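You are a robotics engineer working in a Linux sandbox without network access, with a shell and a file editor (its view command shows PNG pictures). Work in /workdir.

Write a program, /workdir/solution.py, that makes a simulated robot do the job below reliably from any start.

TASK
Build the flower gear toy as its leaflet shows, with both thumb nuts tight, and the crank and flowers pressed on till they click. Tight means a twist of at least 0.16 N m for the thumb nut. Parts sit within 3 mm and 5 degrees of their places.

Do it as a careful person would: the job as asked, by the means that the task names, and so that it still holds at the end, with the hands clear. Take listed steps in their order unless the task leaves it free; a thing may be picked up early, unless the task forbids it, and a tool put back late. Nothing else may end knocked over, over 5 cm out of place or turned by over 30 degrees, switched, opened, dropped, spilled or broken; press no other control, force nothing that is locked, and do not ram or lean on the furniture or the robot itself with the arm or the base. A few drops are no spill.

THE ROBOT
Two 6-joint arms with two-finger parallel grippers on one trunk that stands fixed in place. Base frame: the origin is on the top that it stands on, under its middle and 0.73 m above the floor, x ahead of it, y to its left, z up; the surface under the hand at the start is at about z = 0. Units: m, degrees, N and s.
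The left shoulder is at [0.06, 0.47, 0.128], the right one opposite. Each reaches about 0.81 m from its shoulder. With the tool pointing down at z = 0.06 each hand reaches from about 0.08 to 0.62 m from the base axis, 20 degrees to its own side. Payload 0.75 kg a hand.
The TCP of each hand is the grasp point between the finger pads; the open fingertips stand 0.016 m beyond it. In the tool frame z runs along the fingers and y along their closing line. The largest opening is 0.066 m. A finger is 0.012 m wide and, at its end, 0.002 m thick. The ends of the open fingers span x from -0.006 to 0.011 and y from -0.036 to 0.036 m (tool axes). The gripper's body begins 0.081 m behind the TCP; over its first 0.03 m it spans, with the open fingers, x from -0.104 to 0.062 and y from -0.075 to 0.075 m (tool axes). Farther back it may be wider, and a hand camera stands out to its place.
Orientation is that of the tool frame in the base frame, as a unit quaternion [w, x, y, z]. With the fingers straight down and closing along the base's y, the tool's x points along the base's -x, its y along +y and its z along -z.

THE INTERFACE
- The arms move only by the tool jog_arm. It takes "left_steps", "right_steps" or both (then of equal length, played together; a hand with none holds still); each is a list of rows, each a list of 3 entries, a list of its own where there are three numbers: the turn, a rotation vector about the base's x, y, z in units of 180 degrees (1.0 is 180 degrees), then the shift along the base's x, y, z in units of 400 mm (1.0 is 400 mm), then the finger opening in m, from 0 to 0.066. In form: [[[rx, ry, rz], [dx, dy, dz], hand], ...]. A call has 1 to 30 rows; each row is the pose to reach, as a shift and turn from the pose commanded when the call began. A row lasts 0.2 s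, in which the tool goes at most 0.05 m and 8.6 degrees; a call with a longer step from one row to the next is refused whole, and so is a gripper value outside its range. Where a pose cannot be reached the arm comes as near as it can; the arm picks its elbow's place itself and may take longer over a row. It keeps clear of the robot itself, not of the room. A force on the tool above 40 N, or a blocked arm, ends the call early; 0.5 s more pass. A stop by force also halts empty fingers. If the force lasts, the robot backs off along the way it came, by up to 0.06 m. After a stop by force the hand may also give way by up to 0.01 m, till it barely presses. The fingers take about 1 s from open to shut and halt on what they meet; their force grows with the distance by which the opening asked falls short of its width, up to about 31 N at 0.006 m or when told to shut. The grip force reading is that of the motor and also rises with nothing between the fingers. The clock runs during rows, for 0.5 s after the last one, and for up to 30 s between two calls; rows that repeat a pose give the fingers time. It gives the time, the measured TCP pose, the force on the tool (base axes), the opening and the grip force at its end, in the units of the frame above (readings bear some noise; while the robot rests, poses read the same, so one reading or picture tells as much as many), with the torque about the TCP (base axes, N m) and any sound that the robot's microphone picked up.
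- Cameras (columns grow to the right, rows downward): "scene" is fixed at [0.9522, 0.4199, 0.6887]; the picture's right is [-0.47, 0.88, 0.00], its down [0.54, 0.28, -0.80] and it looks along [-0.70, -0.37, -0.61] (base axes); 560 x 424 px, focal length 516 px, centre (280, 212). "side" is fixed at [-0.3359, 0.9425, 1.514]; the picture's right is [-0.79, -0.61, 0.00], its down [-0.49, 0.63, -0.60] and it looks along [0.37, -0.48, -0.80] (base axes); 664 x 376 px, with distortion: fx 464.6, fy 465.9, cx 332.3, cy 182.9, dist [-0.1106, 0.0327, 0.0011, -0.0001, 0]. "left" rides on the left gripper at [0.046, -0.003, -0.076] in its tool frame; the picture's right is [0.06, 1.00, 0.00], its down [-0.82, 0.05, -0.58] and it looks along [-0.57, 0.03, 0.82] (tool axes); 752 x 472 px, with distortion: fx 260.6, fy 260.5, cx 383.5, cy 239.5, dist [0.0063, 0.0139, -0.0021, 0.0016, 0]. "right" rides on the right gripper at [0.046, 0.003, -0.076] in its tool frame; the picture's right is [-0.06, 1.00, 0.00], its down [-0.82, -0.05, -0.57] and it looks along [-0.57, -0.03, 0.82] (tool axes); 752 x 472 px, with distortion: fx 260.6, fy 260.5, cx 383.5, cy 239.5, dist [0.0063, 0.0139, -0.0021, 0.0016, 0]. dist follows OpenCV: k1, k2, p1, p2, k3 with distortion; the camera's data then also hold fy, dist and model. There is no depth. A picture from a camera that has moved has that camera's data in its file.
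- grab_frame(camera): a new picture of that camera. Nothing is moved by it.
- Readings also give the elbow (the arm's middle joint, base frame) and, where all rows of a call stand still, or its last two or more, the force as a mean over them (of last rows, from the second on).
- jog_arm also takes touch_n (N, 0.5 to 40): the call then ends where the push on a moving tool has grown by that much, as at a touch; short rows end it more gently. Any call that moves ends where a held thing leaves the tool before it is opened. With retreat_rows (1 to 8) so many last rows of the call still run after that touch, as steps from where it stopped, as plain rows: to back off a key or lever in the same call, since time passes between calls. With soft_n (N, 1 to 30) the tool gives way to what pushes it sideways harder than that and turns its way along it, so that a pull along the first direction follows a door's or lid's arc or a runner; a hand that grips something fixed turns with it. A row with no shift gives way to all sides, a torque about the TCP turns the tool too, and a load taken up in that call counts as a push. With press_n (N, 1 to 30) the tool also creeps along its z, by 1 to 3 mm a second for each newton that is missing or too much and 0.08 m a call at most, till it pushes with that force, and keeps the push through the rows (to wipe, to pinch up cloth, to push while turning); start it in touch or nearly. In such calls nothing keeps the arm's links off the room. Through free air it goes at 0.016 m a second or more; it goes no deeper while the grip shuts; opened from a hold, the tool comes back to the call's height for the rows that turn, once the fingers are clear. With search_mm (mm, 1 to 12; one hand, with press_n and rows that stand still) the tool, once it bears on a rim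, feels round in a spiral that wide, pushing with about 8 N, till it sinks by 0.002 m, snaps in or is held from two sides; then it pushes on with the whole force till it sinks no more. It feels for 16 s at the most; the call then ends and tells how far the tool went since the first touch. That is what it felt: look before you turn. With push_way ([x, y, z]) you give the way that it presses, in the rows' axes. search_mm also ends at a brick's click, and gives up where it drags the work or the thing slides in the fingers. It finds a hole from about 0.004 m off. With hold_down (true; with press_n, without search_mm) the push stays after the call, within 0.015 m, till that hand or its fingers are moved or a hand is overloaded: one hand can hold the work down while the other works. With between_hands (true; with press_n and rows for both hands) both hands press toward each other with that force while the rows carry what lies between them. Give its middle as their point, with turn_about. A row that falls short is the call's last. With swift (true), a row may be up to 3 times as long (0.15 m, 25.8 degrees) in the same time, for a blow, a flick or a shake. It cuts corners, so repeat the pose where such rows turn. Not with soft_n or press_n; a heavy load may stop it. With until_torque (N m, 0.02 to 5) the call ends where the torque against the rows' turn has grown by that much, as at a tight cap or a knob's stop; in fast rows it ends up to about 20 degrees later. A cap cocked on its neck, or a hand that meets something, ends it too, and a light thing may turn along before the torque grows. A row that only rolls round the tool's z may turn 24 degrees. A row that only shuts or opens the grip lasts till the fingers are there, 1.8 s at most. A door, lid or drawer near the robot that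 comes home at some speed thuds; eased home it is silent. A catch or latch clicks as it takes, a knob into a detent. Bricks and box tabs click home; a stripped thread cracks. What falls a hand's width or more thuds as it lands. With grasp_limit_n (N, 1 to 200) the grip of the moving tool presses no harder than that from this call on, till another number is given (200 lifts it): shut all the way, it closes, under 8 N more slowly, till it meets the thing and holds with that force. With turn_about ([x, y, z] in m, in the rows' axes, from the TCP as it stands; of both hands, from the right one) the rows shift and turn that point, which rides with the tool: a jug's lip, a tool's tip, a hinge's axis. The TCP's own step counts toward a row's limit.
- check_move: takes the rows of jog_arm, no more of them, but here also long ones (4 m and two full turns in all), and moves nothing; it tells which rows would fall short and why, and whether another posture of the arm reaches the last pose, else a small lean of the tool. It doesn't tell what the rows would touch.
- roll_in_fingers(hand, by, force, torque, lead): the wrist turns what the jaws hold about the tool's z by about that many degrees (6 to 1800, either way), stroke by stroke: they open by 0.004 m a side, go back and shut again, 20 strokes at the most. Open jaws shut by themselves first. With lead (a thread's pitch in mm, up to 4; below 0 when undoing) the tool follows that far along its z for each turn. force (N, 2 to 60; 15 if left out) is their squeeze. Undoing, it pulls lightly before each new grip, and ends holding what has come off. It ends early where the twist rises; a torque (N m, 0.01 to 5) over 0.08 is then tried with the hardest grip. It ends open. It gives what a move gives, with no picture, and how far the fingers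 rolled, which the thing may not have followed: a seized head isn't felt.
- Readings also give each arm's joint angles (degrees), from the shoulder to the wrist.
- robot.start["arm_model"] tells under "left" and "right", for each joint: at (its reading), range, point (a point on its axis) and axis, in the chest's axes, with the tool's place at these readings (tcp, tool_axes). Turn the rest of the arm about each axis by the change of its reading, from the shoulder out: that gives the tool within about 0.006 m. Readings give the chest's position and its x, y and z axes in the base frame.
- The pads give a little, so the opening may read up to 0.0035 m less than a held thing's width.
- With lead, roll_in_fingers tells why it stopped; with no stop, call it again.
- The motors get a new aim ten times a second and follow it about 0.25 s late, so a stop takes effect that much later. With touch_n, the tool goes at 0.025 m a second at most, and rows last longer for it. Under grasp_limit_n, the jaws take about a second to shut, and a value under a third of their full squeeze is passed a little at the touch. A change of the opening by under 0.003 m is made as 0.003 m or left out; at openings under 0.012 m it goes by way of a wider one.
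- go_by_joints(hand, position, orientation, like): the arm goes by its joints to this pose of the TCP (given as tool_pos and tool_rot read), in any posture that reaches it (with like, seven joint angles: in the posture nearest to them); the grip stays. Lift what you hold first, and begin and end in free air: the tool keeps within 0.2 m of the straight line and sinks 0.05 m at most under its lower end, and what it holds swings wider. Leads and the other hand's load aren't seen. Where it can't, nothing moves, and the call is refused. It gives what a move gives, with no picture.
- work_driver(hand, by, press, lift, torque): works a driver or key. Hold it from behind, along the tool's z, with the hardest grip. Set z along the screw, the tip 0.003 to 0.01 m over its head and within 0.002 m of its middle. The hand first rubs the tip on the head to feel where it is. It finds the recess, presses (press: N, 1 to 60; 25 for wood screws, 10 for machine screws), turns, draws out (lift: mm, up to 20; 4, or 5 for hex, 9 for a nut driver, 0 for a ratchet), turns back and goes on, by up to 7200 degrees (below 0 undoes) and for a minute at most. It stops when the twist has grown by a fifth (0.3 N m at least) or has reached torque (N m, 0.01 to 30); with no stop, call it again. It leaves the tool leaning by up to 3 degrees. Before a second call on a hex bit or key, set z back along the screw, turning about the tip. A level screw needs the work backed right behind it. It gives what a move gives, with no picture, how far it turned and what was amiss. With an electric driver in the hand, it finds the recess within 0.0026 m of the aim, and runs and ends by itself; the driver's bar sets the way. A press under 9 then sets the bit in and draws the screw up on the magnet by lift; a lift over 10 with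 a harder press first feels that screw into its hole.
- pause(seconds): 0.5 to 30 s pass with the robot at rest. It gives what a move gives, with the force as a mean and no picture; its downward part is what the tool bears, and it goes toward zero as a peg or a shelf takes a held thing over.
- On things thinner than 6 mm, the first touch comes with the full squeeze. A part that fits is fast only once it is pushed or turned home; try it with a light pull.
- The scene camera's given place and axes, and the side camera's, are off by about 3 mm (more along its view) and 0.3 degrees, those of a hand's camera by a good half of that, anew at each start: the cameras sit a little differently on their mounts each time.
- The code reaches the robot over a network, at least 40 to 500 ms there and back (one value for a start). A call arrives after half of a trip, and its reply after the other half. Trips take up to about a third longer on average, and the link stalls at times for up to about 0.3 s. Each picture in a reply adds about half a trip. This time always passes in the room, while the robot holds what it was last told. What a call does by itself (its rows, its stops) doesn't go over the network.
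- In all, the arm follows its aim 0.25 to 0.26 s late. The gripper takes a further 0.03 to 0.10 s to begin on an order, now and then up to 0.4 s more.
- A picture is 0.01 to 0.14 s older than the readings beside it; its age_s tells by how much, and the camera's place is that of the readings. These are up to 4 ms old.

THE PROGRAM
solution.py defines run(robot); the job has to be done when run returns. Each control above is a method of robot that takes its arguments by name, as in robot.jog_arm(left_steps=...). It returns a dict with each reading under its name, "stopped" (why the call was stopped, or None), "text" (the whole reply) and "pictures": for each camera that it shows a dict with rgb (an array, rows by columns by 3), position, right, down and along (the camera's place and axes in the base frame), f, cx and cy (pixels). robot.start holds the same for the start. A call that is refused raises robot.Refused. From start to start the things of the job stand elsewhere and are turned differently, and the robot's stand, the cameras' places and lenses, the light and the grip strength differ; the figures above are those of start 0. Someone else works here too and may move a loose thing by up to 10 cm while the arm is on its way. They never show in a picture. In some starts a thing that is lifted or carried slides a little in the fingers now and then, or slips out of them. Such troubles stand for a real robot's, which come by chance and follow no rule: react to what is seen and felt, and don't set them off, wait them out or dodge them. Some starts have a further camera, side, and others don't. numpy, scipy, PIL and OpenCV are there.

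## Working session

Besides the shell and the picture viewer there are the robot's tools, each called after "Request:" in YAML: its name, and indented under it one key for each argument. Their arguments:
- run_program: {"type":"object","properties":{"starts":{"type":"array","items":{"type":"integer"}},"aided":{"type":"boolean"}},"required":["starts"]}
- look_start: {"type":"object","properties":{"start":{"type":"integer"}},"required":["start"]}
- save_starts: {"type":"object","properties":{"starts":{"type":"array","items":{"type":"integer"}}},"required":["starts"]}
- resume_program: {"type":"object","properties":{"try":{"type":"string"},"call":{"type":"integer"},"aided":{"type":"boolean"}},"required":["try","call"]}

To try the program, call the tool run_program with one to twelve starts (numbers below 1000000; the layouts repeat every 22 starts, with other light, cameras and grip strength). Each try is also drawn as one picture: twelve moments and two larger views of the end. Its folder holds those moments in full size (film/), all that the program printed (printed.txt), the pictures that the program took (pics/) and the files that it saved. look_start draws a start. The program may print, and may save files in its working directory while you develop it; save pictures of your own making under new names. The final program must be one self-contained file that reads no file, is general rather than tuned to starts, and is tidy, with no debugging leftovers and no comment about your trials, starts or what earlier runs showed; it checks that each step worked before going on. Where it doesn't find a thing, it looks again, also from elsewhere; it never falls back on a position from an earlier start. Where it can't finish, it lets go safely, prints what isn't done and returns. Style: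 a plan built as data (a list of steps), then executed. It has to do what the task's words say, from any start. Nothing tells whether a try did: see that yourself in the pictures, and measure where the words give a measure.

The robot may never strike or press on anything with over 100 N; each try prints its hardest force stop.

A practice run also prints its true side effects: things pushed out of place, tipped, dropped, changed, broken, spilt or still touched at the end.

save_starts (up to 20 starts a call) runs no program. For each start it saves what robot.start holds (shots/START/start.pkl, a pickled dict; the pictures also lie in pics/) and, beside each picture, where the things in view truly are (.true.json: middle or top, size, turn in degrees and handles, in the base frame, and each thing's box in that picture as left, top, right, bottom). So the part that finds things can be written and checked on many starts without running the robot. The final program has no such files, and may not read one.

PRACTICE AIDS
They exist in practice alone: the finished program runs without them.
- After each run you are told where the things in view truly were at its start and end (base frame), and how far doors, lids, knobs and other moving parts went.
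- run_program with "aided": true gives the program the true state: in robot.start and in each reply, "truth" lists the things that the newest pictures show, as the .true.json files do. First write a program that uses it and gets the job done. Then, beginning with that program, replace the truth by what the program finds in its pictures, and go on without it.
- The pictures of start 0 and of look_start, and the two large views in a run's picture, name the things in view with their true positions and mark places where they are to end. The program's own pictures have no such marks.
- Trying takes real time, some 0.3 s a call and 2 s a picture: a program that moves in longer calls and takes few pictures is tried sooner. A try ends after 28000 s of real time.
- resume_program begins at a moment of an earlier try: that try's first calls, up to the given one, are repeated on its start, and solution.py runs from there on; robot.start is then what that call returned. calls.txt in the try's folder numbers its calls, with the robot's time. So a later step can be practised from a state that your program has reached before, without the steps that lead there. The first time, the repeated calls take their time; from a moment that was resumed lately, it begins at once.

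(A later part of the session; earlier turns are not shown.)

```bash
cd /workdir; cat src/j_crew.py src/f_arm.py
```

```text
from i_plan import *
from contextlib import suppress


# ---------------------------------------------------------------- both hands: looking over the table

# Places (x, y on the hand's own side, z), yaws and pitches of the tool.
SETTLING_LOOKS = [((290, 60, 190), 0, 0), ((270, 20, 130), -50, 10), ((280, 60, 110), 30, -10), ((240, 120, 120), -100, 0)]
OVERVIEW = [((360, 150, 190), 0, 15), ((280, 200, 190), 0, 0), ((170, 130, 190), 0, 0), ((170, 330, 190), 0, 0),
            ((280, 330, 190), 0, 0), ((370, 330, 190), 0, 0), ((300, 450, 190), 0, 0)]
FIXTURE_REGIONS = {"base": (285, 0), "strip": (397, 0), "gear board": (310, 300), "flower board": (310, -345)}
SURE, PLAUSIBLE = 0.48, 0.33
LOOSE = np.r_[10.0, 10.0, 10.0, 0.5, 0.5, 0.5]


class Scouts:
    def __init__(self, robot):
        self.robot, self.bench = robot, Bench()
        self.survey, self.parts = self.bench.survey, self.bench.parts
        self.hands = {side: Hand(robot, side, self.bench) for side in SIDE}
        self.busy, self.faults = "left", (Trouble, robot.Refused, ValueError, cv2.error)

    def use(self, side):
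        """This side's hand, with the other one out of its way. A stop of one hand shifts the idle one's aim, too."""
        for other in self.hands.values():
            if other.hand != side:
                self.park(other)
        if side != self.busy:
            self.hands[side].reset_aim()
        self.busy = side
        return self.hands[side]

    def park(self, hand):
        if length(twist_between(hand.tool, parked(hand.hand))[:3]) > 30:
            hand.travel(parked(hand.hand))

    def seek_fixture(self, view, name, near, span, yaws):
        """Seeks a fixture in a picture. Where the find does not fit, all stays as it was."""
        kept = self.survey.state.copy(), self.survey.cover.copy(), set(self.survey.known)
        fixture = FIXTURES[name]
        self.survey.put(name, *oblong_in(view, fixture.size, fixture.top, fixture.colour, near, span, yaws))
        view.fits = self.survey.locate(view, sorted(self.survey.known), self.bench.covered(view))
        log("found", name, view.fits.get(name), self.survey.state[self.survey.slots[name]])  #dbg
        if not view.fits.get(name):
            self.survey.state, self.survey.cover, self.survey.known = kept

    def look_from(self, hand, place, yaw, pitch):
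        """One picture of the table from above. Fixtures that are not yet known, or have been moved, are sought in it."""
        side = SIDE[hand.hand]
        hand.travel(pose(np.multiply(place, (1, side, 1)), hanging(side * yaw * DEG, pitch * DEG)), OPEN)
        view = hand.look()
        for name, near in FIXTURE_REGIONS.items():
            known = name in self.survey.known
            frame = self.survey.frame(name) if known else flat_pose(*near, -90 * DEG)
            shown = view.shows(placed(frame, FIXTURES[name].points)).mean()
            wanted = not view.fits.get(name) and (known or not self.bench.seen_parts())
            if wanted and shown > (0.4 if name in ("base", "strip") else 0.7) and abs(view.eye[1] - frame[1, 3]) < 160:
                span, swing = (110, 30) if known else (70, 14)
                self.seek_fixture(view, name, frame[:2, 3], span, yaw_of(frame) + np.arange(-swing, swing + 1, 2) * DEG)
        view.pin = self.survey.pinned(view.pose)
        white = table_white(view, self.survey)
        if white is not None:
            self.bench.whites[hand.hand].append(white)
        return view

    def look_round(self, side):
        """Pictures of one side of the table; of the base alone if the hand holds something."""
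        hand = self.use(side)
        return [self.look_from(hand, *station) for station in SETTLING_LOOKS[:1] + ([] if hand.held else OVERVIEW)]

    def survey_table(self):
        """Finds the arms' errors, the fixtures, the leaflet and every part."""
        for hand in self.hands.values():
            hand.reset_aim()
        views = []
        for side in SIDE:
            hand = self.use(side)
            hand.travel(pose((290, 60 * SIDE[side], 110), hanging(0)))
            for opening in (20.0, OPEN):
                hand.squeeze(opening)
                self.survey.seat_camera(Arm.look(hand))
            views += [self.look_from(hand, *station) for station in SETTLING_LOOKS + OVERVIEW]
        if set(FIXTURES) - self.survey.known:
            raise Trouble("not found: " + ", ".join(set(FIXTURES) - self.survey.known))
        for view in views:
            local, anchor = view.pin
            view.pose = self.survey.frame(anchor) @ local if anchor else local
        for colour, place in zip(HOLES, AXLE_STORE):
            self.parts[f"{colour} axle"].put(pose(place), "gear board")
        self.parts["sign"].put(pose(SIGN_STORE), "flower board")
        self.parts["strip"].put(pose(REST_TOP * Z), "strip")
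        self.bench.others["rest"] = (REST, self.survey.frame("strip"))
        self.bench.others["leaflet"] = (LEAFLET, find_leaflet(views, self.bench.solids()[:3] + [(STRIP.bulk, self.parts["strip"].frame)]))
        self.find_parts(views)
        nuts = [self.parts[f"{side} nut"] for side in POSTS]
        if all(nut.local is not None for nut in nuts) and nuts[0].middle[1] < nuts[1].middle[1]:
            for nut, frame in zip(nuts, (nuts[1].frame, nuts[0].frame)):
                nut.leave(frame)

    def close_views(self, spot, count=3, yaws=np.arange(0, 360, 20) * DEG):
        """Pictures of a spot from nearby, from sides as far apart as the arm and the room allow."""
        side = "left" if spot[1] > 0 else "right"
        hand, tools = self.use(self.busy if abs(spot[1]) < 100 else side), []
        for yaw in yaws:
            eye = spot + 150 * (np.cos(30 * DEG) * Z - np.sin(30 * DEG) * heading(yaw))
            axes = hanging(yaw, 15 * DEG)
            tools.append(pose(eye - axes @ CAMERA_SEAT[hand.hand][:3, 3], axes))
        costs = ease(hand.hand, self.survey.offsets(hand.hand), np.array(tools), 0)
        costs[[clearance(placed(tool, hand_points(OPEN)), self.bench.solids()) < 12 for tool in tools]] = np.inf
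        chosen = []
        while len(chosen) < count and np.isfinite(costs.min()):
            chosen.append(np.argmin(costs))
            costs = costs + 8 * np.maximum(1 - np.abs(wrapped(yaws - yaws[chosen[-1]])) / (110 * DEG), 0)
        views = []
        for index in sorted(chosen, key=lambda k: hand.joints_for(tools[k])[5]):
            with suppress(Trouble):
                hand.travel(tools[index], OPEN)
                views.append(hand.look())
        return views

    def inspect(self, part, guesses, spreads=LOOSE, *details):
        """The part's pose by close pictures, starting from each of these guesses, and how well they agree with it."""
        self.look_from(self.hands[self.busy], *SETTLING_LOOKS[0])
        views, screens = self.close_views(part.middle, 2, *details), self.bench.near(part.middle, 50, part)
        starts = [best_spin(part.kind, part.frame @ guess, views, screens) for guess in guesses]
        return best_fit(part.kind.shape, [refine(part.kind.shape, start, views, 5, screens, belief(start, start, spreads))
                                          for start in starts], views, screens)

    def missing(self, tint):
        return [part for part in self.parts.values() if part.tint == tint and part.local is None]

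    def find_at(self, parts, views, spot):
        """Puts down the one of these parts that lies at a spot, if one does. Closer pictures are added to the views."""
        worth, part, frame = self.bench.identify(parts, views, spot)
        if worth < SURE:
            views += self.close_views(spot)
            worth, part, frame = self.bench.identify(parts, views, spot)
        if worth < SURE:
            worth, part, frame = self.bench.identify(parts, views, spot, thorough=True)
        log("spot", spot, "%.2f" % worth, part and part.name, frame is not None and (placed(frame, part.kind.shape.middle), round(angle_between(frame[:3, 2], Z) / DEG)))  #dbg
        if worth > PLAUSIBLE:
            part.leave(frame)

    def find_parts(self, views):
        """Seeks every coloured part whose place is not known."""
        for tint in TINTS:
            tried = [placed(self.survey.frame("base"), (u, AXLE_LINE, 30)) for u in POSTS.values() if self.parts["strip"].anchor != "base"]
            while self.missing(tint) and len(tried) < 8:
                leaflet, stand = self.bench.others["leaflet"]
                spots = [spot for spot in coloured_spots(views, self.bench.masks(views, tint), self.survey.frame("base"))
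                         if all(length((spot - other)[:2]) > 20 for other in tried)
                         and not (leaflet.depths(placed(inverse(stand), spot - np.outer((-6, 25, 60, 100), X))) > 0).any()]
                if not spots:
                    break
                tried.append(spots[0])
                self.find_at(self.missing(tint), views, spots[0])

    def find_strip(self, views):
        """Seeks the strip where it has fallen: at any yaw, on the table or on something."""
        part, screens = self.parts["strip"], self.bench.solids()
        starts = [flat_pose(x, y, yaw + half, top - STRIP_THICK) for view in views[:2] for top in (7.0, 21.0, 45.0)
                  for x, y, yaw in [oblong_in(view, STRIP_SIZE, top, PALE, FIXTURE_REGIONS["base"], 170, np.arange(0, 180, 3) * DEG)]
                  for half in (0, np.pi)]
        frame, agrees = best_fit(STRIP.shape, [refine(STRIP.shape, start, views[:4], 14, screens) for start in starts], views[:4], screens)
        log("strip", "%.2f" % agrees, frame[:3, 3], yaw_of(frame) / DEG, angle_between(frame[:3, 2], Z) / DEG)  #dbg
        if agrees > SURE:
            part.leave(frame)

    def find_fallen(self, part):
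        """Seeks a slim part where it was lost, and then round about. It is taken to have toppled over its foot."""
        shape, best = part.kind.shape, (None, PLAUSIBLE)
        for beside in np.r_[[(0, 0)], circle(80, corners=6)]:
            spot = np.r_[part.lost_at[:2, 3] + beside, BOARD_TOP]
            views = self.close_views(spot)
            if len(views) > 1:
                best = max(best, self.bench.search(part, views, spot, 46), key=lambda result: result[1])
                log("  fallen", spot, [(r[0], r[1], r[2]) for r in self.bench.dbg if r is self.bench.dbg[0] or length(r[1] - self.bench.dbg[0][1]) > 6][:3])  #dbg
            if best[1] > SURE:
                break
        if best[0] is None:
            raise Trouble(f"the {part.name} was not found")
        part.leave(min(best[0] @ flips(shape), key=lambda twin: length(twist_between(part.lost_at, twin) * [1, 1, 0, 20, 20, 20])))

    def find(self, part):
        """Seeks a part that is not where it was, on the whole table."""
        if part.slim:
            return self.find_fallen(part)
        views = []
        for side in sorted(SIDE, key=lambda side: side != self.busy):
            views += self.look_round(side)
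            self.find_parts(views)
            if part.kind is STRIP:
                self.find_strip(views[-1 - len(OVERVIEW):])
            if part.local is not None:
                return
        raise Trouble(f"the {part.name} was not found")
from e_survey import *


# ---------------------------------------------------------------- moving an arm

SAG = np.array([0, -0.15, -0.09, 0, -0.8, 0]) * DEG
STICK, STICK_BY_LOAD = np.array([[0.1, 0.17, 0.42, 0.15, 0.2, 0.2], [0, 0.08, 0, 0, 0, 0]]) * DEG
STIFFNESS = np.array([43.0, 265.0, 380.0, 78.0, 37.0, 10.4]) * 1000
OPEN = 66.0


def read_pose(reply, hand):
    w, x, y, z = reply[hand + "_tool_rot"]
    return pose(np.array(reply[hand + "_tool_pos"]) * 1000, Rotation.from_quat([x, y, z, w]).as_matrix())


def read_joints(reply, hand):
    """The joint angles, sharpened by the tool's reading."""
    joints = np.delete(reply[hand + "_joint angles"], 2) * DEG
    tool, points, lines = forward(hand, joints)
    trust = 1 / np.r_[[0.08] * 3, [0.04 * DEG] * 3, [0.035 * DEG] * 6]
    rows = np.r_[jacobian(tool[:3, 3], points, lines), np.eye(6)] * trust[:, None]
    return joints + np.linalg.lstsq(rows, np.r_[twist_between(tool, read_pose(reply, hand)), np.zeros(6)] * trust,
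                                    rcond=None)[0]


def sag(hand, joints):
    return SAG * gravity_load(*forward(hand, joints))


def sticking(hand, joints):
    return STICK + STICK_BY_LOAD * np.abs(gravity_load(*forward(hand, joints)))


class Arm:
    """One arm. It keeps track of its aim, which leads the soft joints by their sag and their sticking."""

    def __init__(self, robot, hand, survey):
        self.robot, self.hand, self.survey = robot, hand, survey
        self.grip, self.clicked = OPEN, False
        self.take(robot.start)
        self.aim = self.joints.copy()
        self.seats = []

    def take(self, reply):
        self.reply = reply
        self.joints = read_joints(reply, self.hand)
        self.width = reply[self.hand + "_width"] * 1000
        self.clicked |= any(sound in str(reply.get("heard")) for sound in ("snap", "click"))

    @property
    def tool(self):
        return self.survey.tool(self.hand, self.joints)

    def joints_for(self, tool):
        return self.survey.joints_for(self.hand, tool)

    def send(self, aims, grip=None, swing=8.3, **options):
        """Plays aims (joint angles), one a row. Gives why it was stopped, or None."""
        self.grip = self.grip if grip is None else float(np.clip(grip, 0, OPEN))
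        aims = [row for last, aim in zip([self.aim] + aims, aims) for row in joint_path(self.hand, last, aim, 48.0, swing)]
        for first in range(0, len(aims), 30):
            start, part = forward(self.hand, self.aim)[0], aims[first:first + 30]
            twists = [twist_between(start, forward(self.hand, aim)[0]) for aim in part]
            rows = [[list(twist[3:] / np.pi), list(twist[:3] / 400), self.grip / 1000] for twist in twists]
            self.take(self.robot.jog_arm(**{self.hand + "_steps": rows}, **options))
            self.aim = part[-1]
            if self.reply["stopped"] or "out of reach" in self.reply["text"]:
                self.aim = self.joints + sag(self.hand, self.joints)
                return self.reply["stopped"] or "it fell short"
        return None

    def reset_aim(self):
        """Sets the aim outright, where a call has left it unknown."""
        self.aim = np.clip(self.joints + sag(self.hand, self.joints), *JOINT_RANGE)
        aim = forward(self.hand, self.aim)[0]
        x, y, z, w = Rotation.from_matrix(aim[:3, :3]).as_quat()
        self.take(self.robot.go_by_joints(hand=self.hand, position=list(aim[:3, 3] / 1000), orientation=[w, x, y, z],
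                                          like=list(np.insert(self.aim, 2, 0) / DEG)))

    def follow(self, path, grip=None, rest=1, **options):
        """Leads the joints along a path of readings."""
        last, aims = self.joints, []
        lead = self.aim - last - sag(self.hand, last)
        for joints in path:
            most = sticking(self.hand, joints)
            lead, last = np.clip(lead + 3 * (joints - last), -most, most), joints
            aims.append(joints + sag(self.hand, joints) + lead)
        return self.send(aims + aims[-1:] * rest, grip, **options)

    def bearing(self, point, force):
        """The aim that winds the joints' springs so as to push plumb down on a point. Their friction takes up about 6 N."""
        _, points, lines = forward(self.hand, self.joints + self.survey.offsets(self.hand))
        return self.joints + sag(self.hand, self.joints) - force * jacobian(point, points, lines)[2] / STIFFNESS

    @property
    def rolled(self):
        """The last joint's angle, counted clockwise as seen along the tool."""
        return -SIDE[self.hand] * self.joints[5]

    def roll(self, angle, pace=22.0, **options):
        """Turns the last joint alone to this angle, by pace degrees a row. Gives why it was stopped, or None."""
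        return self.send([np.r_[self.aim[:5], -SIDE[self.hand] * angle]], swing=pace, **options)

    def relax(self, grip=None):
        """Lets the joints' springs go slack where the arm stands."""
        self.send([self.joints + sag(self.hand, self.joints)], grip)

    @property
    def twist(self):
        """The torque with which the tool turns clockwise."""
        return float(-self.tool[:3, 2] @ self.reply[self.hand + "_moment"])

    def look(self):
        picture = self.robot.grab_frame(camera=self.hand)["pictures"][self.hand]
        camera, seat = reported_pose(picture), CAMERA_SEAT[self.hand]
        self.seats.append(twist_between(seat, inverse(read_pose(self.reply, self.hand)) @ camera))
        self.joints = backward(self.hand, camera @ inverse(nudged(seat, np.mean(self.seats, 0))))
        return View(self.hand, picture, self.joints, self.width)


def joint_path(hand, start, end, stride=40.0, swing=7.0):
    """Steps straight through the joints' space, none too long for a row."""
    count = 1
    while True:
        path = [start + (end - start) * k / count for k in range(count + 1)]
        tools = [forward(hand, joints)[0] for joints in path]
        twists = np.array([twist_between(a, b) for a, b in zip(tools, tools[1:])])
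        over = max(np.linalg.norm(twists[:, :3], axis=1).max() / stride, np.linalg.norm(twists[:, 3:], axis=1).max() / (swing * DEG))
        if over <= 1:
            return path[1:]
        count = max(count + 1, int(count * over))
```

```bash
cd /workdir; cat src/k_job.py
```

```text
from j_crew import *


# ---------------------------------------------------------------- both hands: handling the parts

# A part's pose in the base when it is home, how high above that it meets its counterpart, and the number of turns
# about its axis that do as well.
Seat = namedtuple("Seat", "frame entry choices")
LYING = np.r_[2.0, 2.0, 0.7, 2 * DEG, 2 * DEG, 3 * DEG]
SEATED = np.r_[1.0, 1.0, 2.0, 2 * DEG, 2 * DEG, 3 * DEG]
HELD = np.r_[1.5, 0.3, 1.0, 1 * DEG, 3 * DEG, 3 * DEG]
IN_SLOT = np.r_[2.0, 0.3, 0.4, 2 * DEG, 0.7 * DEG, 0.5 * DEG]
MISFITS = [pose((-0.19 * tilt, 0, height), turn(Y * tilt * DEG)) for height, tilt in ((0, 0), (5, 0), (10, 0), (7, 13.5), (7, -13.5))]
SLIPS = [pose((x, 0, z), turn(Y * tilt * DEG)) for x in (0, -3.5, 3.5, -7, 7) for z in (0, -3, 3, 6) for tilt in (0, -12, 12)]
ROLLS = np.array([0, -6, 6, -12, 12, -20, 20]) * DEG
SLACK, FAINT = 3.5, 0.22
WOUND_BACK, WOUND_UP, CLEAR_OF_NUT, TIGHT = -105 * DEG, 158 * DEG, 43.0, 0.3


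class Guess:
    """Which aim leads into an opening, beside its measured place along some ways, in view of the misses so far.

    A part that misses is pushed aside on the rim, so where it ends tells only a little of where it came down."""

    def __init__(self, ways, catch):
        self.ways, self.catch, self.strays = ways, catch, []
        self.places = np.stack(np.meshgrid(*[np.arange(-3.6, 3.7, 0.3)] * len(ways)), -1).reshape(-1, len(ways))
        self.odds = np.ones(len(self.places))

    def chances(self, aim):
        return 1 / (1 + (((self.places - aim) ** 2).sum(-1) / self.catch ** 2) ** 2)

    def best(self):
        centre = -0.3 * np.mean(self.strays or [0], 0)
        odds = self.odds / (1 + ((self.places - centre) ** 2).sum(1) / 1.5) ** 3
        return self.places[np.argmax(self.chances(self.places[:, None]) @ odds)] @ self.ways

    def missed(self, aim, landing):
        self.strays.append(self.ways @ (landing - aim))
        self.odds *= 1 - 0.8 * self.chances(self.ways @ aim)


class Carriers(Scouts):
    def pick(self, hand, part, leg):
        """Takes a part, and lifts it clear."""
        part.put(part.local @ inverse(part.frame) @ leg.start, part.anchor)
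        part.failed.append(leg.start @ leg.grip.tool)
        hand.travel(backed(part.frame @ leg.grip.tool), leg.opening[0])
        view = hand.look()
        frame, agrees = hand.study(view, part, LYING, 8)
        log("  before", "%.2f" % agrees, show(twist_between(part.frame, frame)))  #dbg
        if agrees < PLAUSIBLE and (not part.slim or view.fits.get(part.anchor) is False):
            if not part.slim:
                part.lose()
            raise Trouble(f"the {part.name} is not where it was")
        if not part.slim:
            part.leave(frame)
        target = part.frame @ leg.grip.tool
        hand.slide(backed(target, 16), target)
        missed = twist_between(np.eye(4), inverse(target) @ hand.tool)
        hand.squeeze(0)
        log("  grasp", show(missed), "width", hand.width, leg.grip.hold.width)  #dbg
        if not leg.grip.hold.width - 3.6 < hand.width < leg.grip.hold.width + 2 or hand.width < 1.5:
            if part.slim:
                part.lose()
            raise Trouble(f"the fingers did not close on the {part.name}")
        grasp = leg.grip.tool @ nudged(np.eye(4), missed * [1, 0, 1, 0, 1, 1])
        hand.held, hand.in_hand, hand.leg = part, inverse(grasp), leg
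        if part.kind is STRIP:
            self.survey.known.discard("strip")
        hand.slide(shifted(hand.tool, 22 * Z), step=4.0)

    def study_held(self, hand, spreads=HELD):
        """Takes a picture, and measures in it how the held part sits in the fingers, unless it is too slim for that."""
        view, pads = hand.look(), hand.tool @ pose(PAD - 4 * Z)
        if not hand.held.slim:
            frame, agrees = hand.study(view, hand.held, spreads, 6, pads)
            rolls = [pose(axes=turn(hand.in_hand[:3, 2] * roll)) for roll in ROLLS]
            for slips in (rolls, SLIPS, [slip @ roll for slip in SLIPS for roll in rolls[1:3]]):
                if agrees < SURE:
                    slipped, better = hand.study(view, hand.held, HELD, 6, pads, slips)
                    log("  slid? %.2f %.2f" % (agrees, better))  #dbg
                    if better > max(agrees, PLAUSIBLE):
                        frame, agrees = slipped, better
            log("  held", "%.2f" % agrees, show(twist_between(hand.in_hand, inverse(hand.tool) @ frame)))  #dbg
            if agrees > FAINT:
                hand.in_hand = inverse(hand.tool) @ frame
                hand.carry()
        return view

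    def study_axle(self, hand, seat, play):
        """Looks for the held axle's tip against the bare base. Up to play it is taken to be shifted, beyond that to have swung."""
        hand.travel(self.over_seat(hand, seat, seat.entry + 20) @ pose(12 * Y))
        off = tip_shift(hand.look(), hand.held.frame, hand.tool[:3, 0])
        shift, pads = np.clip(off, -play, play), pose(PAD - 4 * Z)
        swing = pose(axes=turn(Y * (off - shift) / (hand.in_hand - pads)[2, 3]))
        hand.in_hand = pose(shift * X) @ pads @ swing @ inverse(pads) @ hand.in_hand

    def release(self, hand, opening):
        hand.relax()
        hand.squeeze(opening)
        hand.held = None
        hand.back_off()

    def lay(self, hand, end, opening):
        """Lays the held part down, and sees how it has come to rest."""
        part = hand.held
        floor = placed(end, part.kind.shape.points)[:, 2].min()  #dbg
        hand.travel(shifted(end, 20 * Z) @ inverse(hand.in_hand))
        self.study_held(hand)
        hand.dip(shifted(end, 0.5 * Z) @ inverse(hand.in_hand), 3.0)
        log("  laid at", placed(part.frame, part.kind.shape.points)[:, 2].min() - floor, hand.reply[hand.hand + "_force"])  #dbg
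        self.release(hand, opening + 4)
        spot, view = part.middle, hand.look()
        frame, agrees = hand.study(view, part, LYING, 6)
        log("  lies", "%.2f" % agrees, show(twist_between(part.frame, frame)))  #dbg
        part.leave(frame)
        if agrees < SURE and part.tint:
            part.lose()
            self.find_at([part], [view], spot)

    def put_away(self, hand):
        """Lays what a hand holds on a free place, or else where it was taken from."""
        part, leg = hand.held, hand.leg
        sunk = max(self.bench.floors(leg.start[:3, 3], 0)) - placed(leg.start, part.kind.shape.points)[:, 2].min()
        way = Planner(self.bench, part).way_down(hand.hand, leg.grip)
        self.lay(hand, *(way or (shifted(leg.start, max(sunk, 0) * Z), leg.opening[0])))

    def bring(self, part, seat, fitters=SIDE, leaning=4.0):
        """Carries a part, changing the grip as needed, till a hand holds it ready for its seat. Gives that hand."""
        for hand in self.hands.values():
            if hand.held is part:
                return hand
        for legs in range(6):
            if part.local is None:
                self.find(part)
            base = self.survey.frame("base")
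            leg = Planner(self.bench, part, base @ seat.frame @ spins(seat.choices), fitters, leaning, 4.0 + 3 * legs).first_leg()
            if leg is None:
                raise Trouble(f"the {part.name} cannot be grasped")
            log(" leg", leg.hand, "hold", leg.grip.hold.width, "from", leg.start[:3, 3], describe(leg.start @ leg.grip.tool), "to", leg.end[:3, 3], describe(leg.end @ leg.grip.tool), leg.opening)  #dbg
            hand = self.use(leg.hand)
            hand.seat = seat._replace(frame=inverse(base) @ leg.end)
            self.pick(hand, part, leg)
            if leg.last:
                return hand
            self.lay(hand, leg.end, leg.opening[1])
        raise Trouble(f"the {part.name} could not be turned the right way up")

    def over_seat(self, hand, seat, height, beside=0):
        return shifted(self.survey.frame("base") @ seat.frame, height * Z + beside) @ inverse(hand.in_hand)

    def off_seat(self, frame, seat):
        return twist_between(self.survey.frame("base") @ seat.frame, frame)

    def engage(self, hand, seat, depth=5.0, stray=3.8, ways=np.eye(3)[:2], catch=1.0):
        """Lowers the held part till it has entered this deep. After a miss it lifts it, looks, and tries beside."""
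        part, guess = hand.held, Guess(ways, catch)
        hand.clicked = False
        for misses in range(16):
            if part.kind is AXLE:
                self.study_axle(hand, seat, 0.3 if misses else 2.0)
            elif not misses:
                hand.travel(self.over_seat(hand, seat, seat.entry + 22))
                self.study_held(hand)
            aim = guess.best()
            hand.slide(self.over_seat(hand, seat, seat.entry + 12, aim), step=3.0)
            if self.study_held(hand, HELD / 2).fits.get("base") is False:
                raise Trouble("the base is not where it was")
            hand.dip(self.over_seat(hand, seat, seat.entry - 3, aim), 5.0)
            log("  peck", aim[:2], show(self.off_seat(part.frame, seat)), hand.reply[hand.hand + "_force"])  #dbg
            if 2.5 < seat.entry - self.off_seat(part.frame, seat)[2] < depth:
                hand.send([hand.bearing(part.frame[:3, 3], 13.0)] * 3)
                self.study_held(hand)
                log("  bear", show(self.off_seat(part.frame, seat)), hand.reply[hand.hand + "_force"])  #dbg
            landing = self.off_seat(part.frame, seat)[:3]
            self.survey.doubt("base", 0.4, 0.15 * DEG)
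            if hand.clicked or seat.entry - landing[2] > depth and length(landing[:2]) < stray:
                return
            guess.missed(aim, landing)
        raise Trouble(f"the {part.name} does not go into its place")

    def lower(self, hand, twist):
        """Takes the engaged part down to its seat. Where it catches, it is twisted to and fro by this angle."""
        part, seat = hand.held, hand.seat
        for swing in (0, 0, twist, 1.5 * twist):
            off = self.off_seat(part.frame, seat)
            beside, height = off[:3] * [0.7, 0.7, 0], max(off[2] - 5, 0)
            if swing:
                hand.slide(*[self.over_seat(hand, seat._replace(frame=seat.frame @ flat_pose(0, 0, side * swing)), height, beside)
                             for side in (1, -1)], step=2.0)
            hand.dip(self.over_seat(hand, seat, -1.0, beside), 4.0)
            log("  down", show(self.off_seat(part.frame, seat)), hand.reply[hand.hand + "_force"])  #dbg
            self.survey.doubt("base", 0.5, 0.2 * DEG)
            if length(self.off_seat(part.frame, seat)[:2]) > 5:
                raise Trouble(f"the {part.name} went beside its place")
            if self.off_seat(part.frame, seat)[2] < SLACK:
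                return

    def is_home(self, frame, seat):
        off = self.off_seat(frame, seat)
        return length(off[:2]) < 4.0 and abs(off[2]) < 2.8 and length(off[3:5]) < 4.5 * DEG

    def check_seat(self, part, seat, *details):
        """Makes sure by close pictures that a part is in its place."""
        frame, agrees = self.inspect(part, MISFITS[:3] if part.kind is AXLE else MISFITS, *details)
        log("  inspected", "%.2f" % agrees, show(self.off_seat(frame, seat)))  #dbg
        if agrees < FAINT:
            part.lose()
            raise Trouble(f"the {part.name} is not to be seen in its place")
        if not self.is_home(frame, seat):
            part.leave(frame)
            raise Trouble(f"the {part.name} is not right in its place")

    def leave_seated(self, hand):
        """Lets go of the seated part, and looks whether it is in its place."""
        part, seat = hand.held, hand.seat
        self.release(hand, hand.leg.opening[1])
        part.put(seat.frame, "base")
        frame, agrees = hand.study(hand.look(), part, SEATED, 5)
        log("  seated", "%.2f" % agrees, show(self.off_seat(frame, seat)))  #dbg
        if part.kind is SIGN:
            self.check_seat(part, seat, IN_SLOT, yaw_of(self.survey.frame("base")) + np.arange(60, 121, 15) * DEG)
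        elif agrees < PLAUSIBLE or not self.is_home(frame, seat):
            self.check_seat(part, seat, SEATED * [0.3, 0.3, 1, 0.3, 0.3, 1] if part.kind is AXLE else LOOSE)
        elif part.tint:
            part.put(inverse(self.survey.frame("base")) @ frame, "base")

    def mount(self, part, seat, twist):
        hand = self.bring(part, seat)
        self.engage(hand, hand.seat)
        self.lower(hand, twist)
        self.leave_seated(hand)

    def come_clear(self, keep):
        """Backs the hands off. What they hold is laid down, unless it is to be kept and cannot be taken anew."""
        for hand in self.hands.values():
            hand.relax()
            if hand.held and hand.width < 0.3 * hand.leg.grip.hold.width:
                hand.held.lose()
                hand.held = None
            if not hand.held and hand.grip == 0:
                hand.squeeze(hand.width + 8)
            if hand.tool[2, 3] < CRUISE - 40:
                hand.back_off()
            if hand.held and (hand.held.tint or not keep):
                self.put_away(hand)


# ---------------------------------------------------------------- the steps of the job

class Crew(Carriers):
    def fit_axle(self, colour):
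        self.mount(self.parts[f"{colour} axle"], Seat(pose((HOLES[colour], AXLE_LINE, 10)), 14, 24), 5 * DEG)

    def fit_gear(self, colour):
        """Its teeth are turned to fall between those of the neighbours that are there."""
        order = list(HOLES)
        neighbours = [other for other in order if abs(order.index(other) - order.index(colour)) == 1
                      and self.parts[f"{other} gear"].anchor == "base"]
        phase = np.angle(sum(-np.exp(-1j * TEETH[other] * yaw_of(self.parts[f"{other} gear"].local)) for other in neighbours))
        seat = Seat(flat_pose(HOLES[colour], AXLE_LINE, phase / TEETH[colour], BASE_TOP), 20, TEETH[colour])
        self.mount(self.parts[f"{colour} gear"], seat, 7 * DEG)

    def fit_strip(self):
        self.mount(self.parts["strip"], Seat(pose((0, AXLE_LINE, POST_TOP)), STUD_TOP - POST_TOP, 1), 0.7 * DEG)

    def start_nut(self, part, side, seat):
        """Sets a nut on its stud with the wrist wound back, and gives it the first turn."""
        hand = self.bring(part, seat, [side], 400.0)
        rolled = -SIDE[side] * hand.joints_for(self.over_seat(hand, hand.seat, 0))[5]
        seat = hand.seat._replace(frame=hand.seat.frame @ flat_pose(0, 0, rolled - WOUND_BACK))
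        for _ in range(3):
            self.engage(hand, seat, 1.3, 2.5)
            before = self.off_seat(part.frame, seat)[2]
            if hand.roll(WOUND_UP, 12.0, until_torque=0.15):
                hand.reset_aim()
            height = self.off_seat(part.frame, seat)[2]
            log("  first turn", before, height, hand.rolled / DEG)  #dbg
            if hand.rolled > WOUND_UP - 10 * DEG and height < min(THREAD_LENGTH + 0.3, before - 0.3):
                break
            hand.roll(WOUND_BACK - 10 * DEG, 12.0)
        else:
            raise Trouble(f"the {part.name} does not take the thread")
        hand.held = None
        part.put(shifted(seat.frame, (THREAD_LENGTH - 0.75 * THREAD_PITCH) * Z), "base")
        hand.relax()
        self.wind_back(hand, part)

    def wind_back(self, hand, part):
        """Lets go of a nut, winds the wrist back, and measures how high the nut stands on its stud."""
        hand.squeeze(CLEAR_OF_NUT)
        hand.roll(WOUND_BACK)
        self.survey.doubt("base", 2.5, 0.7 * DEG)
        view = hand.look()
        part.put(inverse(self.survey.frame("base")) @ best_spin(NUT, part.frame, [view], []), "base")
        frame, agrees = hand.study(view, part, np.r_[0.4, 0.4, 1.0, 1 * DEG, 1 * DEG, 10 * DEG], 6)
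        log("  nut", "%.2f" % agrees, part.local[2, 3] - NUT_SEAT, frame[2, 3] - NUT_SEAT)  #dbg
        if agrees < PLAUSIBLE:
            hand.back_off()
            frame, agrees = self.inspect(part, MISFITS[:2])
            log("  inspected", "%.2f" % agrees, show(twist_between(part.frame, frame)))  #dbg
            if agrees < PLAUSIBLE or length((frame - part.frame)[:2, 3]) > 3:
                part.lose()
                raise Trouble(f"the {part.name} did not stay on its stud")
        part.local[2, 3] = frame[2, 3]

    def grip_nut(self, hand, part):
        """Shuts the fingers on a nut that is on its stud, with the wrist wound back."""
        hold = NUT.holds[0]
        above = (hold.centre[2] + PAD[2] - hold.reach) * Z
        if length(part.frame[:3, 3] + above - hand.tool[:3, 3]) > 12 or abs(hand.rolled - WOUND_BACK) > 20 * DEG:
            rolled = -SIDE[hand.hand] * hand.joints_for(pose(part.frame[:3, 3] + above, hanging(0)))[5]
            hand.travel(backed(pose(part.frame[:3, 3] + above, hanging(rolled - WOUND_BACK))), CLEAR_OF_NUT)
            hand.look()
        hand.slide(pose(part.frame[:3, 3] + above, turn_onto(hand.tool[:3, 2], -Z) @ hand.tool[:3, :3]), step=2.0)
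        hand.relax(0)

    def wrench(self, hand):
        """Winds the wrist up, little by little, against a nut that has stopped. Tells whether it bore the twist."""
        twists = [0.0]
        while len(twists) < 16 and np.mean(twists[-2:]) < TIGHT and hand.rolled < WOUND_UP + 5 * DEG:
            hand.roll(-SIDE[hand.hand] * hand.aim[5] + 1.0 * DEG)
            twists.append(hand.twist)
        log("   twists", np.array(twists), hand.rolled / DEG)  #dbg
        return np.mean(twists[-2:]) >= TIGHT

    def tighten_nut(self, part, side):
        """Runs a nut down stroke by stroke, the last of the way slowly, and tries its twist."""
        for stroke in range(16):
            hand = self.use(side)
            self.grip_nut(hand, part)
            quick = min(WOUND_BACK + (part.local[2, 3] - NUT_SEAT - 0.9) / THREAD_PITCH * 2 * np.pi, WOUND_UP)
            stopped = quick > WOUND_BACK + 30 * DEG and hand.roll(quick, until_torque=0.15)
            if not stopped and quick < WOUND_UP:
                stopped = hand.roll(WOUND_UP - 10 * DEG, 4.0, until_torque=0.1)
            part.local[2, 3] -= THREAD_PITCH * (hand.rolled - WOUND_BACK) / (2 * np.pi)
            log("  stroke", hand.rolled / DEG, stopped, "%.2f" % hand.twist, hand.width)  #dbg
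            tight = (stopped or hand.twist > 0.17) and self.wrench(hand)
            if stopped:
                hand.squeeze(CLEAR_OF_NUT)
                hand.reset_aim()
            self.wind_back(hand, part)
            height = part.local[2, 3] - NUT_SEAT
            if tight and height > 2.0:
                raise Trouble(f"the {part.name} binds above its seat")
            if tight:
                return hand.back_off()
            if stroke > 2 and height > THREAD_LENGTH - 0.7:
                part.leave(part.frame)
                raise Trouble(f"the {part.name} has not taken the thread")
        raise Trouble(f"the {part.name} does not get tight")

    def fit_nut(self, side):
        part, seat = self.parts[f"{side} nut"], Seat(pose((POSTS[side], AXLE_LINE, NUT_SEAT)), STUD_TOP - NUT_SEAT, 12)
        if part.local is None:
            self.find(part)
        off = self.off_seat(part.frame, seat)
        if length(off[:2]) < 4 and off[2] < THREAD_LENGTH - 0.7 and part.frame[2, 2] > 0.98:
            part.put(shifted(seat.frame, off[2] * Z), "base")
        if part.anchor != "base":
            self.start_nut(part, side, seat)
        self.tighten_nut(part, side)

    def press(self, hand, point, most):
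        """Bears down on a point harder and harder till there is a click, and eases off. Tells whether there was one."""
        for aim in [hand.bearing(point, force) for force in range(14, most + 1, 4)]:
            if hand.clicked:
                break
            if hand.send([aim] * 4):
                hand.reset_aim()
                break
            log("  press", hand.clicked, hand.tool[:3, 3], hand.reply[hand.hand + "_force"], hand.width)  #dbg
        hand.relax()
        return hand.clicked

    def fingertip_pose(self, point):
        """The handiest way to set one corner of the shut fingertips on a point: the side, and the tool's pose."""
        tools = np.array([pose(point - axes @ (corner, 0, PAD[2]), axes) for yaw in range(0, 360, 15)
                          for pitch, corner in ((-6, FINGER[0, 1]), (6, FINGER[0, 2])) for axes in [hanging(yaw * DEG, pitch * DEG)]])
        fingers, solids = hand_points(0), self.bench.near(point, 200)
        room = np.array([clearance(placed(tool, fingers[fingers[:, 2] < 8]), solids, 5.0) for tool in tools])
        costs = np.array([ease(side, self.survey.offsets(side), tools, 2.0) + 0.3 * (5 - room) ** 2 for side in SIDE])
        side, best = np.unravel_index(np.argmin(costs), costs.shape)
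        log("  tip", list(SIDE)[side], describe(tools[best]), room[best], costs.min())  #dbg
        return list(SIDE)[side], tools[best]

    def click_cap(self, part):
        """Presses a flower or the crank home with the shut fingertips. Tells whether it clicked."""
        top = 100 * Z * (1 - part.kind.shape.first_hit(100 * Z, np.zeros((1, 3)))[0])
        side, tool = self.fingertip_pose(placed(part.frame, top))
        hand, tool = self.use(side), inverse(part.frame) @ tool
        hand.clicked = False
        hand.travel(shifted(part.frame @ tool, 25 * Z), 0)
        hand.look()
        hand.slide(shifted(part.frame @ tool, 10 * Z), step=3.0)
        hand.dip(part.frame @ tool, 3.0)
        log("  tips", show(twist_between(part.frame @ tool, hand.tool)))  #dbg
        part.fast = self.press(hand, placed(part.frame, top), 42)
        log("  tips", show(twist_between(part.frame @ tool, hand.tool)))  #dbg
        hand.slide(shifted(hand.tool, 30 * Z), step=6.0)
        self.survey.doubt("base", 0.5, 0.2 * DEG)

    def fit_cap(self, name, colour):
        """Sets a flower or the crank on a gear's spigot. If it is held about its middle, it is pressed on at once."""
        part, seat = self.parts[name], Seat(pose((HOLES[colour], AXLE_LINE, HUB_TOP)), SPIGOT_TOP - HUB_TOP, 24)
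        if part.fast:
            return
        if part.anchor != "base":
            hand = self.bring(part, seat)
            self.engage(hand, hand.seat, 4.0)
            part.fast = hand.clicked or hand.leg.grip.hold.centre[0] == 0 and self.press(hand, part.frame[:3, 3], 30)
            log("  pressed", show(self.off_seat(part.frame, hand.seat)))  #dbg
            self.leave_seated(hand)
        if not part.fast:
            self.click_cap(part)
        if not part.fast:
            self.check_seat(part, seat._replace(frame=flat_pose(*seat.frame[:2, 3], yaw_of(part.local), HUB_TOP)))
            raise Trouble(f"the {name} did not click")

    def fit_sign(self):
        """The sign goes in by the corner under the fingers, is drawn against the slot's end, and is then set upright."""
        hand = self.bring(self.parts["sign"], Seat(pose((*SLOT.mean(0), BASE_TOP - SLOT_DEPTH)), SLOT_DEPTH, 1))
        corner, across = SIGN.shape.high * X, self.survey.frame("base")[:3, 1]

        def tilted(inside, depth, tilt):
            lean = pose(corner + (-inside, 0, SLOT_DEPTH - depth), turn(Y * tilt * DEG))
            return Seat(hand.seat.frame @ lean @ pose(-corner), depth, 1)

        self.engage(hand, tilted(7, 7, 9), 3.5, 5.0, across[None], 0.7)
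        beside = self.off_seat(hand.held.frame, hand.seat)[:3] @ across * across
        hand.slide(*[self.over_seat(hand, tilted(*stage), 0, beside) for stage in ((-4, 6, 9), (-5, 6, 4), (-5, 6, 0), (-4, 11, 0))], step=1.0)
        log("  upright", show(self.off_seat(hand.held.frame, hand.seat)), hand.reply[hand.hand + "_force"])  #dbg
        hand.dip(self.over_seat(hand, hand.seat, -1.0, self.off_seat(hand.held.frame, hand.seat)[:3] * [1, 1, 0]), 4.0)
        log("  down", show(self.off_seat(hand.held.frame, hand.seat)), hand.reply[hand.hand + "_force"])  #dbg
        self.survey.doubt("base", 3.0, 0.5 * DEG)
        if self.off_seat(hand.held.frame, hand.seat)[2] > SLOT_DEPTH - 5:
            raise Trouble("the sign does not go down into its slot")
        self.leave_seated(hand)

    def recover(self):
        """Brings the hands clear after a trouble, and looks anew where things are."""
        self.come_clear(keep=True)
        if self.bench.seen_parts():
            self.find_parts(self.look_round(self.busy))

    def do(self, action, *details):
        """Carries out one step of the plan, with new tries after troubles. Tells whether it is done."""
        for attempt in range(7):
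            try:
                if attempt:
                    self.recover()
                getattr(self, action)(*details)
                return True
            except self.faults as trouble:
                print(f"{wording(action, *details)}: {trouble}")
                log("TROUBLE", action, details, "call", self.robot.calls, trouble, "" if isinstance(trouble, Trouble) else traceback.format_exc())  #dbg
        return False

    def withdraw(self):
        """Leaves both hands empty and clear of everything."""
        for _ in range(3):
            try:
                self.come_clear(keep=False)
                for hand in self.hands.values():
                    self.park(hand)
                return
            except self.faults as trouble:
                print(f"withdraw: {trouble}")
                log("TROUBLE withdraw", trouble, traceback.format_exc())  #dbg
        for hand in self.hands.values():
            hand.squeeze(hand.width + 10)


def wording(action, *details):
    return " ".join([action.replace("_", " "), *details[:1]])


PLAN = ([("survey_table",)]
        + [("fit_axle", colour) for colour in HOLES]
        + [("fit_gear", colour) for colour in ("red", "blue", "green", "yellow", "pink")]
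        + [("fit_strip",), ("fit_nut", "right"), ("fit_nut", "left")]
        + [("fit_cap", f"{colour} flower", colour) for colour in ("blue", "red", "yellow", "pink")]
        + [("fit_cap", "crank", "green"), ("fit_sign",)])


def run(robot):
    crew, steps = Crew(robot), list(PLAN)
    while steps and crew.do(*steps[0]):
        steps.pop(0)
    crew.withdraw()
    print("Not done: " + "; ".join(wording(*step) for step in steps) if steps else "The toy is built.")
```

Request:
run_program:
  starts: [136,137,138,139]
  aided: true

```text
start 136: the program ran to its end; ended at 1326 s after 555 calls; force stops 0; side effects: none; picture: runs/043_start136/film.png
truly, at the start (base frame, m): gear toy base middle [0.28, -0.025, 0.027], turned -90.0 degrees; green hub gear middle [0.284, 0.193, 0.034], turned -45.0 degrees; red hub gear middle [0.379, 0.354, 0.034], turned -70.0 degrees; yellow hub gear middle [0.277, 0.353, 0.034], turned -143.0 degrees; blue hub gear middle [0.403, 0.18, 0.034], turned 98.0 degrees; pink hub gear middle [0.387, 0.279, 0.034], turned -19.0 degrees; bridge strip middle [0.403, -0.043, 0.018], turned -90.0 degrees; gift sign middle [0.235, -0.4, 0.026], turned -90.0 degrees; green crank middle [0.289, -0.449, 0.025], turned -10.0 degrees; red flower middle [0.368, -0.238, 0.028], turned 3.0 degrees; yellow flower middle [0.374, -0.515, 0.011], turned -119.0 degrees; blue flower middle [0.187, -0.42, 0.015], turned -66.0 degrees; pink flower middle [0.433, -0.292, 0.015], turned 21.0 degrees; thumb nut middle [0.247, -0.199, 0.014], turned -163.0 degrees; thumb nut middle [0.274, -0.326, 0.024], turned -65.0 degrees; flower board middle [0.31, -0.34, 0.012], turned -90.0 degrees
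truly, at the end (base frame, m): gear toy base middle [0.28, -0.025, 0.027], turned -90.0 degrees; green hub gear middle [0.284, 0.194, 0.034], turned -46.0 degrees; steel axle middle [0.289, 0.02, 0.027], turned 78.0 degrees; red hub gear middle [0.379, 0.355, 0.034], turned -71.0 degrees; yellow hub gear middle [0.277, 0.354, 0.034], turned -143.0 degrees; blue hub gear middle [0.402, 0.18, 0.034], turned 98.0 degrees; pink hub gear middle [0.387, 0.28, 0.034], turned -20.0 degrees; bridge strip middle [0.403, -0.043, 0.018], turned -90.0 degrees; gift sign middle [0.235, -0.4, 0.026], turned -90.0 degrees; green crank middle [0.289, -0.449, 0.025], turned -10.0 degrees; red flower middle [0.368, -0.238, 0.028], turned 3.0 degrees; yellow flower middle [0.374, -0.515, 0.011], turned -119.0 degrees; blue flower middle [0.187, -0.42, 0.015], turned -66.0 degrees; pink flower middle [0.433, -0.292, 0.015], turned 21.0 degrees; thumb nut middle [0.247, -0.199, 0.013], turned -162.0 degrees; thumb nut middle [0.274, -0.326, 0.024], turned -65.0 degrees
fit axle green: dropped on purpose
fit axle red: dropped on purpose
fit axle red: the red axle was not found
fit axle red: the red axle was not found
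fit axle red: the red axle went beside its place
fit axle red: the red axle is not to be seen in its place
fit axle red: the fingers did not close on the red axle
fit axle red: the red axle cannot be grasped
GAVE UP at 2 fit_axle ['red']

start 137: the program ran to its end; ended at 2022 s after 783 calls; force stops 0; side effects: none; picture: runs/043_start137/film.png
truly, at the start (base frame, m): gear toy base middle [0.286, -0.02, 0.027], turned -94.0 degrees; green hub gear middle [0.282, 0.238, 0.034], turned -88.0 degrees; red hub gear middle [0.37, 0.415, 0.032], turned 84.0 degrees; yellow hub gear middle [0.281, 0.397, 0.034], turned 110.0 degrees; blue hub gear middle [0.368, 0.211, 0.034], turned -37.0 degrees; pink hub gear middle [0.37, 0.286, 0.034], turned -20.0 degrees; bridge strip middle [0.4, -0.025, 0.018], turned -90.0 degrees; gift sign middle [0.235, -0.4, 0.026], turned -90.0 degrees; green crank middle [0.429, -0.212, 0.008], turned -77.0 degrees; red flower middle [0.392, -0.296, 0.028], turned -66.0 degrees; yellow flower middle [0.337, -0.391, 0.028], turned 115.0 degrees; blue flower middle [0.413, -0.428, 0.028], turned 27.0 degrees; pink flower middle [0.311, -0.222, 0.028], turned -126.0 degrees; thumb nut middle [0.18, -0.248, 0.007], turned 56.0 degrees; thumb nut middle [0.221, -0.337, 0.024], turned 12.0 degrees; gear toy leaflet middle [0.542, 0.057, 0.133], turned -91.0 degrees
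truly, at the end (base frame, m): gear toy base middle [0.286, -0.02, 0.027], turned -94.0 degrees; green hub gear middle [0.281, 0.239, 0.034], turned -88.0 degrees; steel axle middle [0.301, 0.022, 0.027], turned 86.0 degrees; red hub gear middle [0.369, 0.436, 0.026], turned 83.0 degrees; steel axle middle [0.333, 0.034, 0.027], turned -98.0 degrees; yellow hub gear middle [0.281, 0.398, 0.034], turned 110.0 degrees; blue hub gear middle [0.367, 0.212, 0.034], turned -37.0 degrees; pink hub gear middle [0.37, 0.287, 0.034], turned -20.0 degrees; bridge strip middle [0.4, -0.025, 0.018], turned -90.0 degrees; gift sign middle [0.235, -0.4, 0.026], turned -90.0 degrees; green crank middle [0.429, -0.212, 0.008], turned -77.0 degrees; red flower middle [0.392, -0.296, 0.028], turned -66.0 degrees; yellow flower middle [0.337, -0.391, 0.028], turned 115.0 degrees; blue flower middle [0.413, -0.428, 0.028], turned 27.0 degrees; pink flower middle [0.311, -0.222, 0.028], turned -126.0 degrees; thumb nut middle [0.18, -0.248, 0.007], turned 56.0 degrees
fit axle green: dropped on purpose
fit axle red: dropped on purpose
fit axle red: the fingers did not close on the red axle
fit axle yellow: dropped on purpose
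fit axle yellow: the yellow axle was not found
fit axle yellow: the yellow axle was not found
fit axle yellow: the yellow axle was not found
fit axle yellow: the yellow axle was not found
fit axle yellow: the yellow axle was not found
fit axle yellow: the yellow axle is not to be seen in its place
GAVE UP at 3 fit_axle ['yellow']

start 138: the program ran to its end; ended at 2670 s after 1019 calls; force stops 0; side effects: none; picture: runs/043_start138/film.png
truly, at the start (base frame, m): gear toy base middle [0.279, -0.013, 0.027], turned -88.0 degrees; steel axle middle [0.21, 0.369, 0.022], turned -87.0 degrees; green hub gear middle [0.287, 0.248, 0.034], turned -87.0 degrees; steel axle middle [0.212, 0.329, 0.022], turned -87.0 degrees; red hub gear middle [0.418, 0.403, 0.029], turned -100.0 degrees; yellow hub gear middle [0.224, 0.408, 0.034], turned 98.0 degrees; blue hub gear middle [0.373, 0.222, 0.034], turned -36.0 degrees; pink hub gear middle [0.374, 0.297, 0.034], turned -19.0 degrees; bridge strip middle [0.394, -0.013, 0.018], turned -95.0 degrees; gift sign middle [0.233, -0.397, 0.026], turned -92.0 degrees; green crank middle [0.328, -0.505, 0.008], turned 177.0 degrees; red flower middle [0.335, -0.371, 0.028], turned 179.0 degrees; yellow flower middle [0.333, -0.297, 0.028], turned -116.0 degrees; blue flower middle [0.273, -0.341, 0.028], turned -29.0 degrees; pink flower middle [0.314, -0.22, 0.028], turned -7.0 degrees; thumb nut middle [0.185, -0.117, 0.007], turned -167.0 degrees
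truly, at the end (base frame, m): gear toy base middle [0.279, -0.013, 0.027], turned -88.0 degrees; steel axle middle [0.289, 0.081, 0.027], turned -27.0 degrees; green hub gear middle [0.286, 0.249, 0.034], turned -87.0 degrees; red hub gear middle [0.42, 0.404, 0.028], turned -101.0 degrees; steel axle middle [0.291, -0.019, 0.027], turned -133.0 degrees; yellow hub gear middle [0.224, 0.409, 0.034], turned 98.0 degrees; steel axle middle [0.293, -0.065, 0.027], turned 24.0 degrees; blue hub gear middle [0.372, 0.223, 0.034], turned -36.0 degrees; steel axle middle [0.206, 0.2, 0.02], turned 115.0 degrees; pink hub gear middle [0.373, 0.298, 0.034], turned -19.0 degrees; bridge strip middle [0.394, -0.013, 0.018], turned -95.0 degrees; gift sign middle [0.233, -0.397, 0.026], turned -92.0 degrees; green crank middle [0.333, -0.595, 0.008], turned 157.0 degrees; red flower middle [0.335, -0.371, 0.028], turned 179.0 degrees; yellow flower middle [0.333, -0.297, 0.028], turned -116.0 degrees; blue flower middle [0.273, -0.341, 0.028], turned -29.0 degrees
fit axle green: dropped on purpose
fit axle red: dropped on purpose
fit axle yellow: dropped on purpose
fit axle yellow: the left arm was stopped: stopped in row 3 (left hand): the held thing left the tool; the commanded pose is now the measured one
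fit axle yellow: the yellow axle could not be turned the right way up
fit axle blue: dropped on purpose
fit axle pink: dropped on purpose
fit axle pink: the pink axle was not found
fit axle pink: the pink axle was not found
fit axle pink: the pink axle was not found
fit axle pink: the pink axle was not found
fit axle pink: the pink axle was not found
fit axle pink: the pink axle was not found
GAVE UP at 5 fit_axle ['pink']

start 139: the program ran to its end; ended at 1120 s after 548 calls; force stops 0; side effects: none; picture: runs/043_start139/film.png
truly, at the start (base frame, m): gear toy base middle [0.28, -0.033, 0.027], turned -86.0 degrees; green hub gear middle [0.202, 0.419, 0.028], turned 71.0 degrees; red hub gear middle [0.404, 0.386, 0.034], turned 42.0 degrees; yellow hub gear middle [0.278, 0.312, 0.034], turned 178.0 degrees; blue hub gear middle [0.325, 0.198, 0.034], turned 128.0 degrees; pink hub gear middle [0.379, 0.292, 0.034], turned 122.0 degrees; bridge strip middle [0.4, -0.025, 0.018], turned -90.0 degrees; gift sign middle [0.235, -0.4, 0.026], turned -90.0 degrees; green crank middle [0.422, -0.409, 0.015], turned -88.0 degrees; red flower middle [0.187, -0.347, 0.013], turned 105.0 degrees; yellow flower middle [0.316, -0.444, 0.028], turned -115.0 degrees; blue flower middle [0.29, -0.364, 0.028], turned -176.0 degrees; pink flower middle [0.285, -0.246, 0.028], turned -139.0 degrees; thumb nut middle [0.174, -0.018, 0.007], turned 107.0 degrees; thumb nut middle [0.407, -0.271, 0.024], turned -33.0 degrees; bridge rest middle [0.4, -0.025, 0.007], turned -90.0 degrees
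truly, at the end (base frame, m): gear toy base middle [0.28, -0.033, 0.027], turned -86.0 degrees; green hub gear middle [0.203, 0.42, 0.028], turned 72.0 degrees; steel axle middle [0.283, 0.013, 0.027], turned 110.0 degrees; red hub gear middle [0.403, 0.387, 0.034], turned 42.0 degrees; steel axle middle [0.292, -0.038, 0.027], turned -152.0 degrees; yellow hub gear middle [0.278, 0.312, 0.034], turned 178.0 degrees; steel axle middle [0.193, 0.129, 0.003], turned -142.0 degrees; blue hub gear middle [0.325, 0.198, 0.034], turned 128.0 degrees; pink hub gear middle [0.378, 0.292, 0.034], turned 122.0 degrees; bridge strip middle [0.4, -0.025, 0.018], turned -90.0 degrees; gift sign middle [0.235, -0.4, 0.026], turned -90.0 degrees; green crank middle [0.422, -0.409, 0.015], turned -88.0 degrees; red flower middle [0.187, -0.347, 0.013], turned 105.0 degrees; yellow flower middle [0.316, -0.444, 0.028], turned -115.0 degrees; blue flower middle [0.29, -0.364, 0.028], turned -176.0 degrees; pink flower middle [0.285, -0.246, 0.028], turned -139.0 degrees
fit axle green: dropped on purpose
fit axle red: dropped on purpose
fit axle red: the red axle went beside its place
fit axle yellow: dropped on purpose
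fit axle blue: a place is out of reach
fit axle blue: the blue axle is not to be seen in its place
fit axle blue: the blue axle cannot be grasped
fit axle blue: the blue axle cannot be grasped
fit axle blue: the blue axle cannot be grasped
fit axle blue: the blue axle cannot be grasped
fit axle blue: the blue axle cannot be grasped
GAVE UP at 4 fit_axle ['blue']
```

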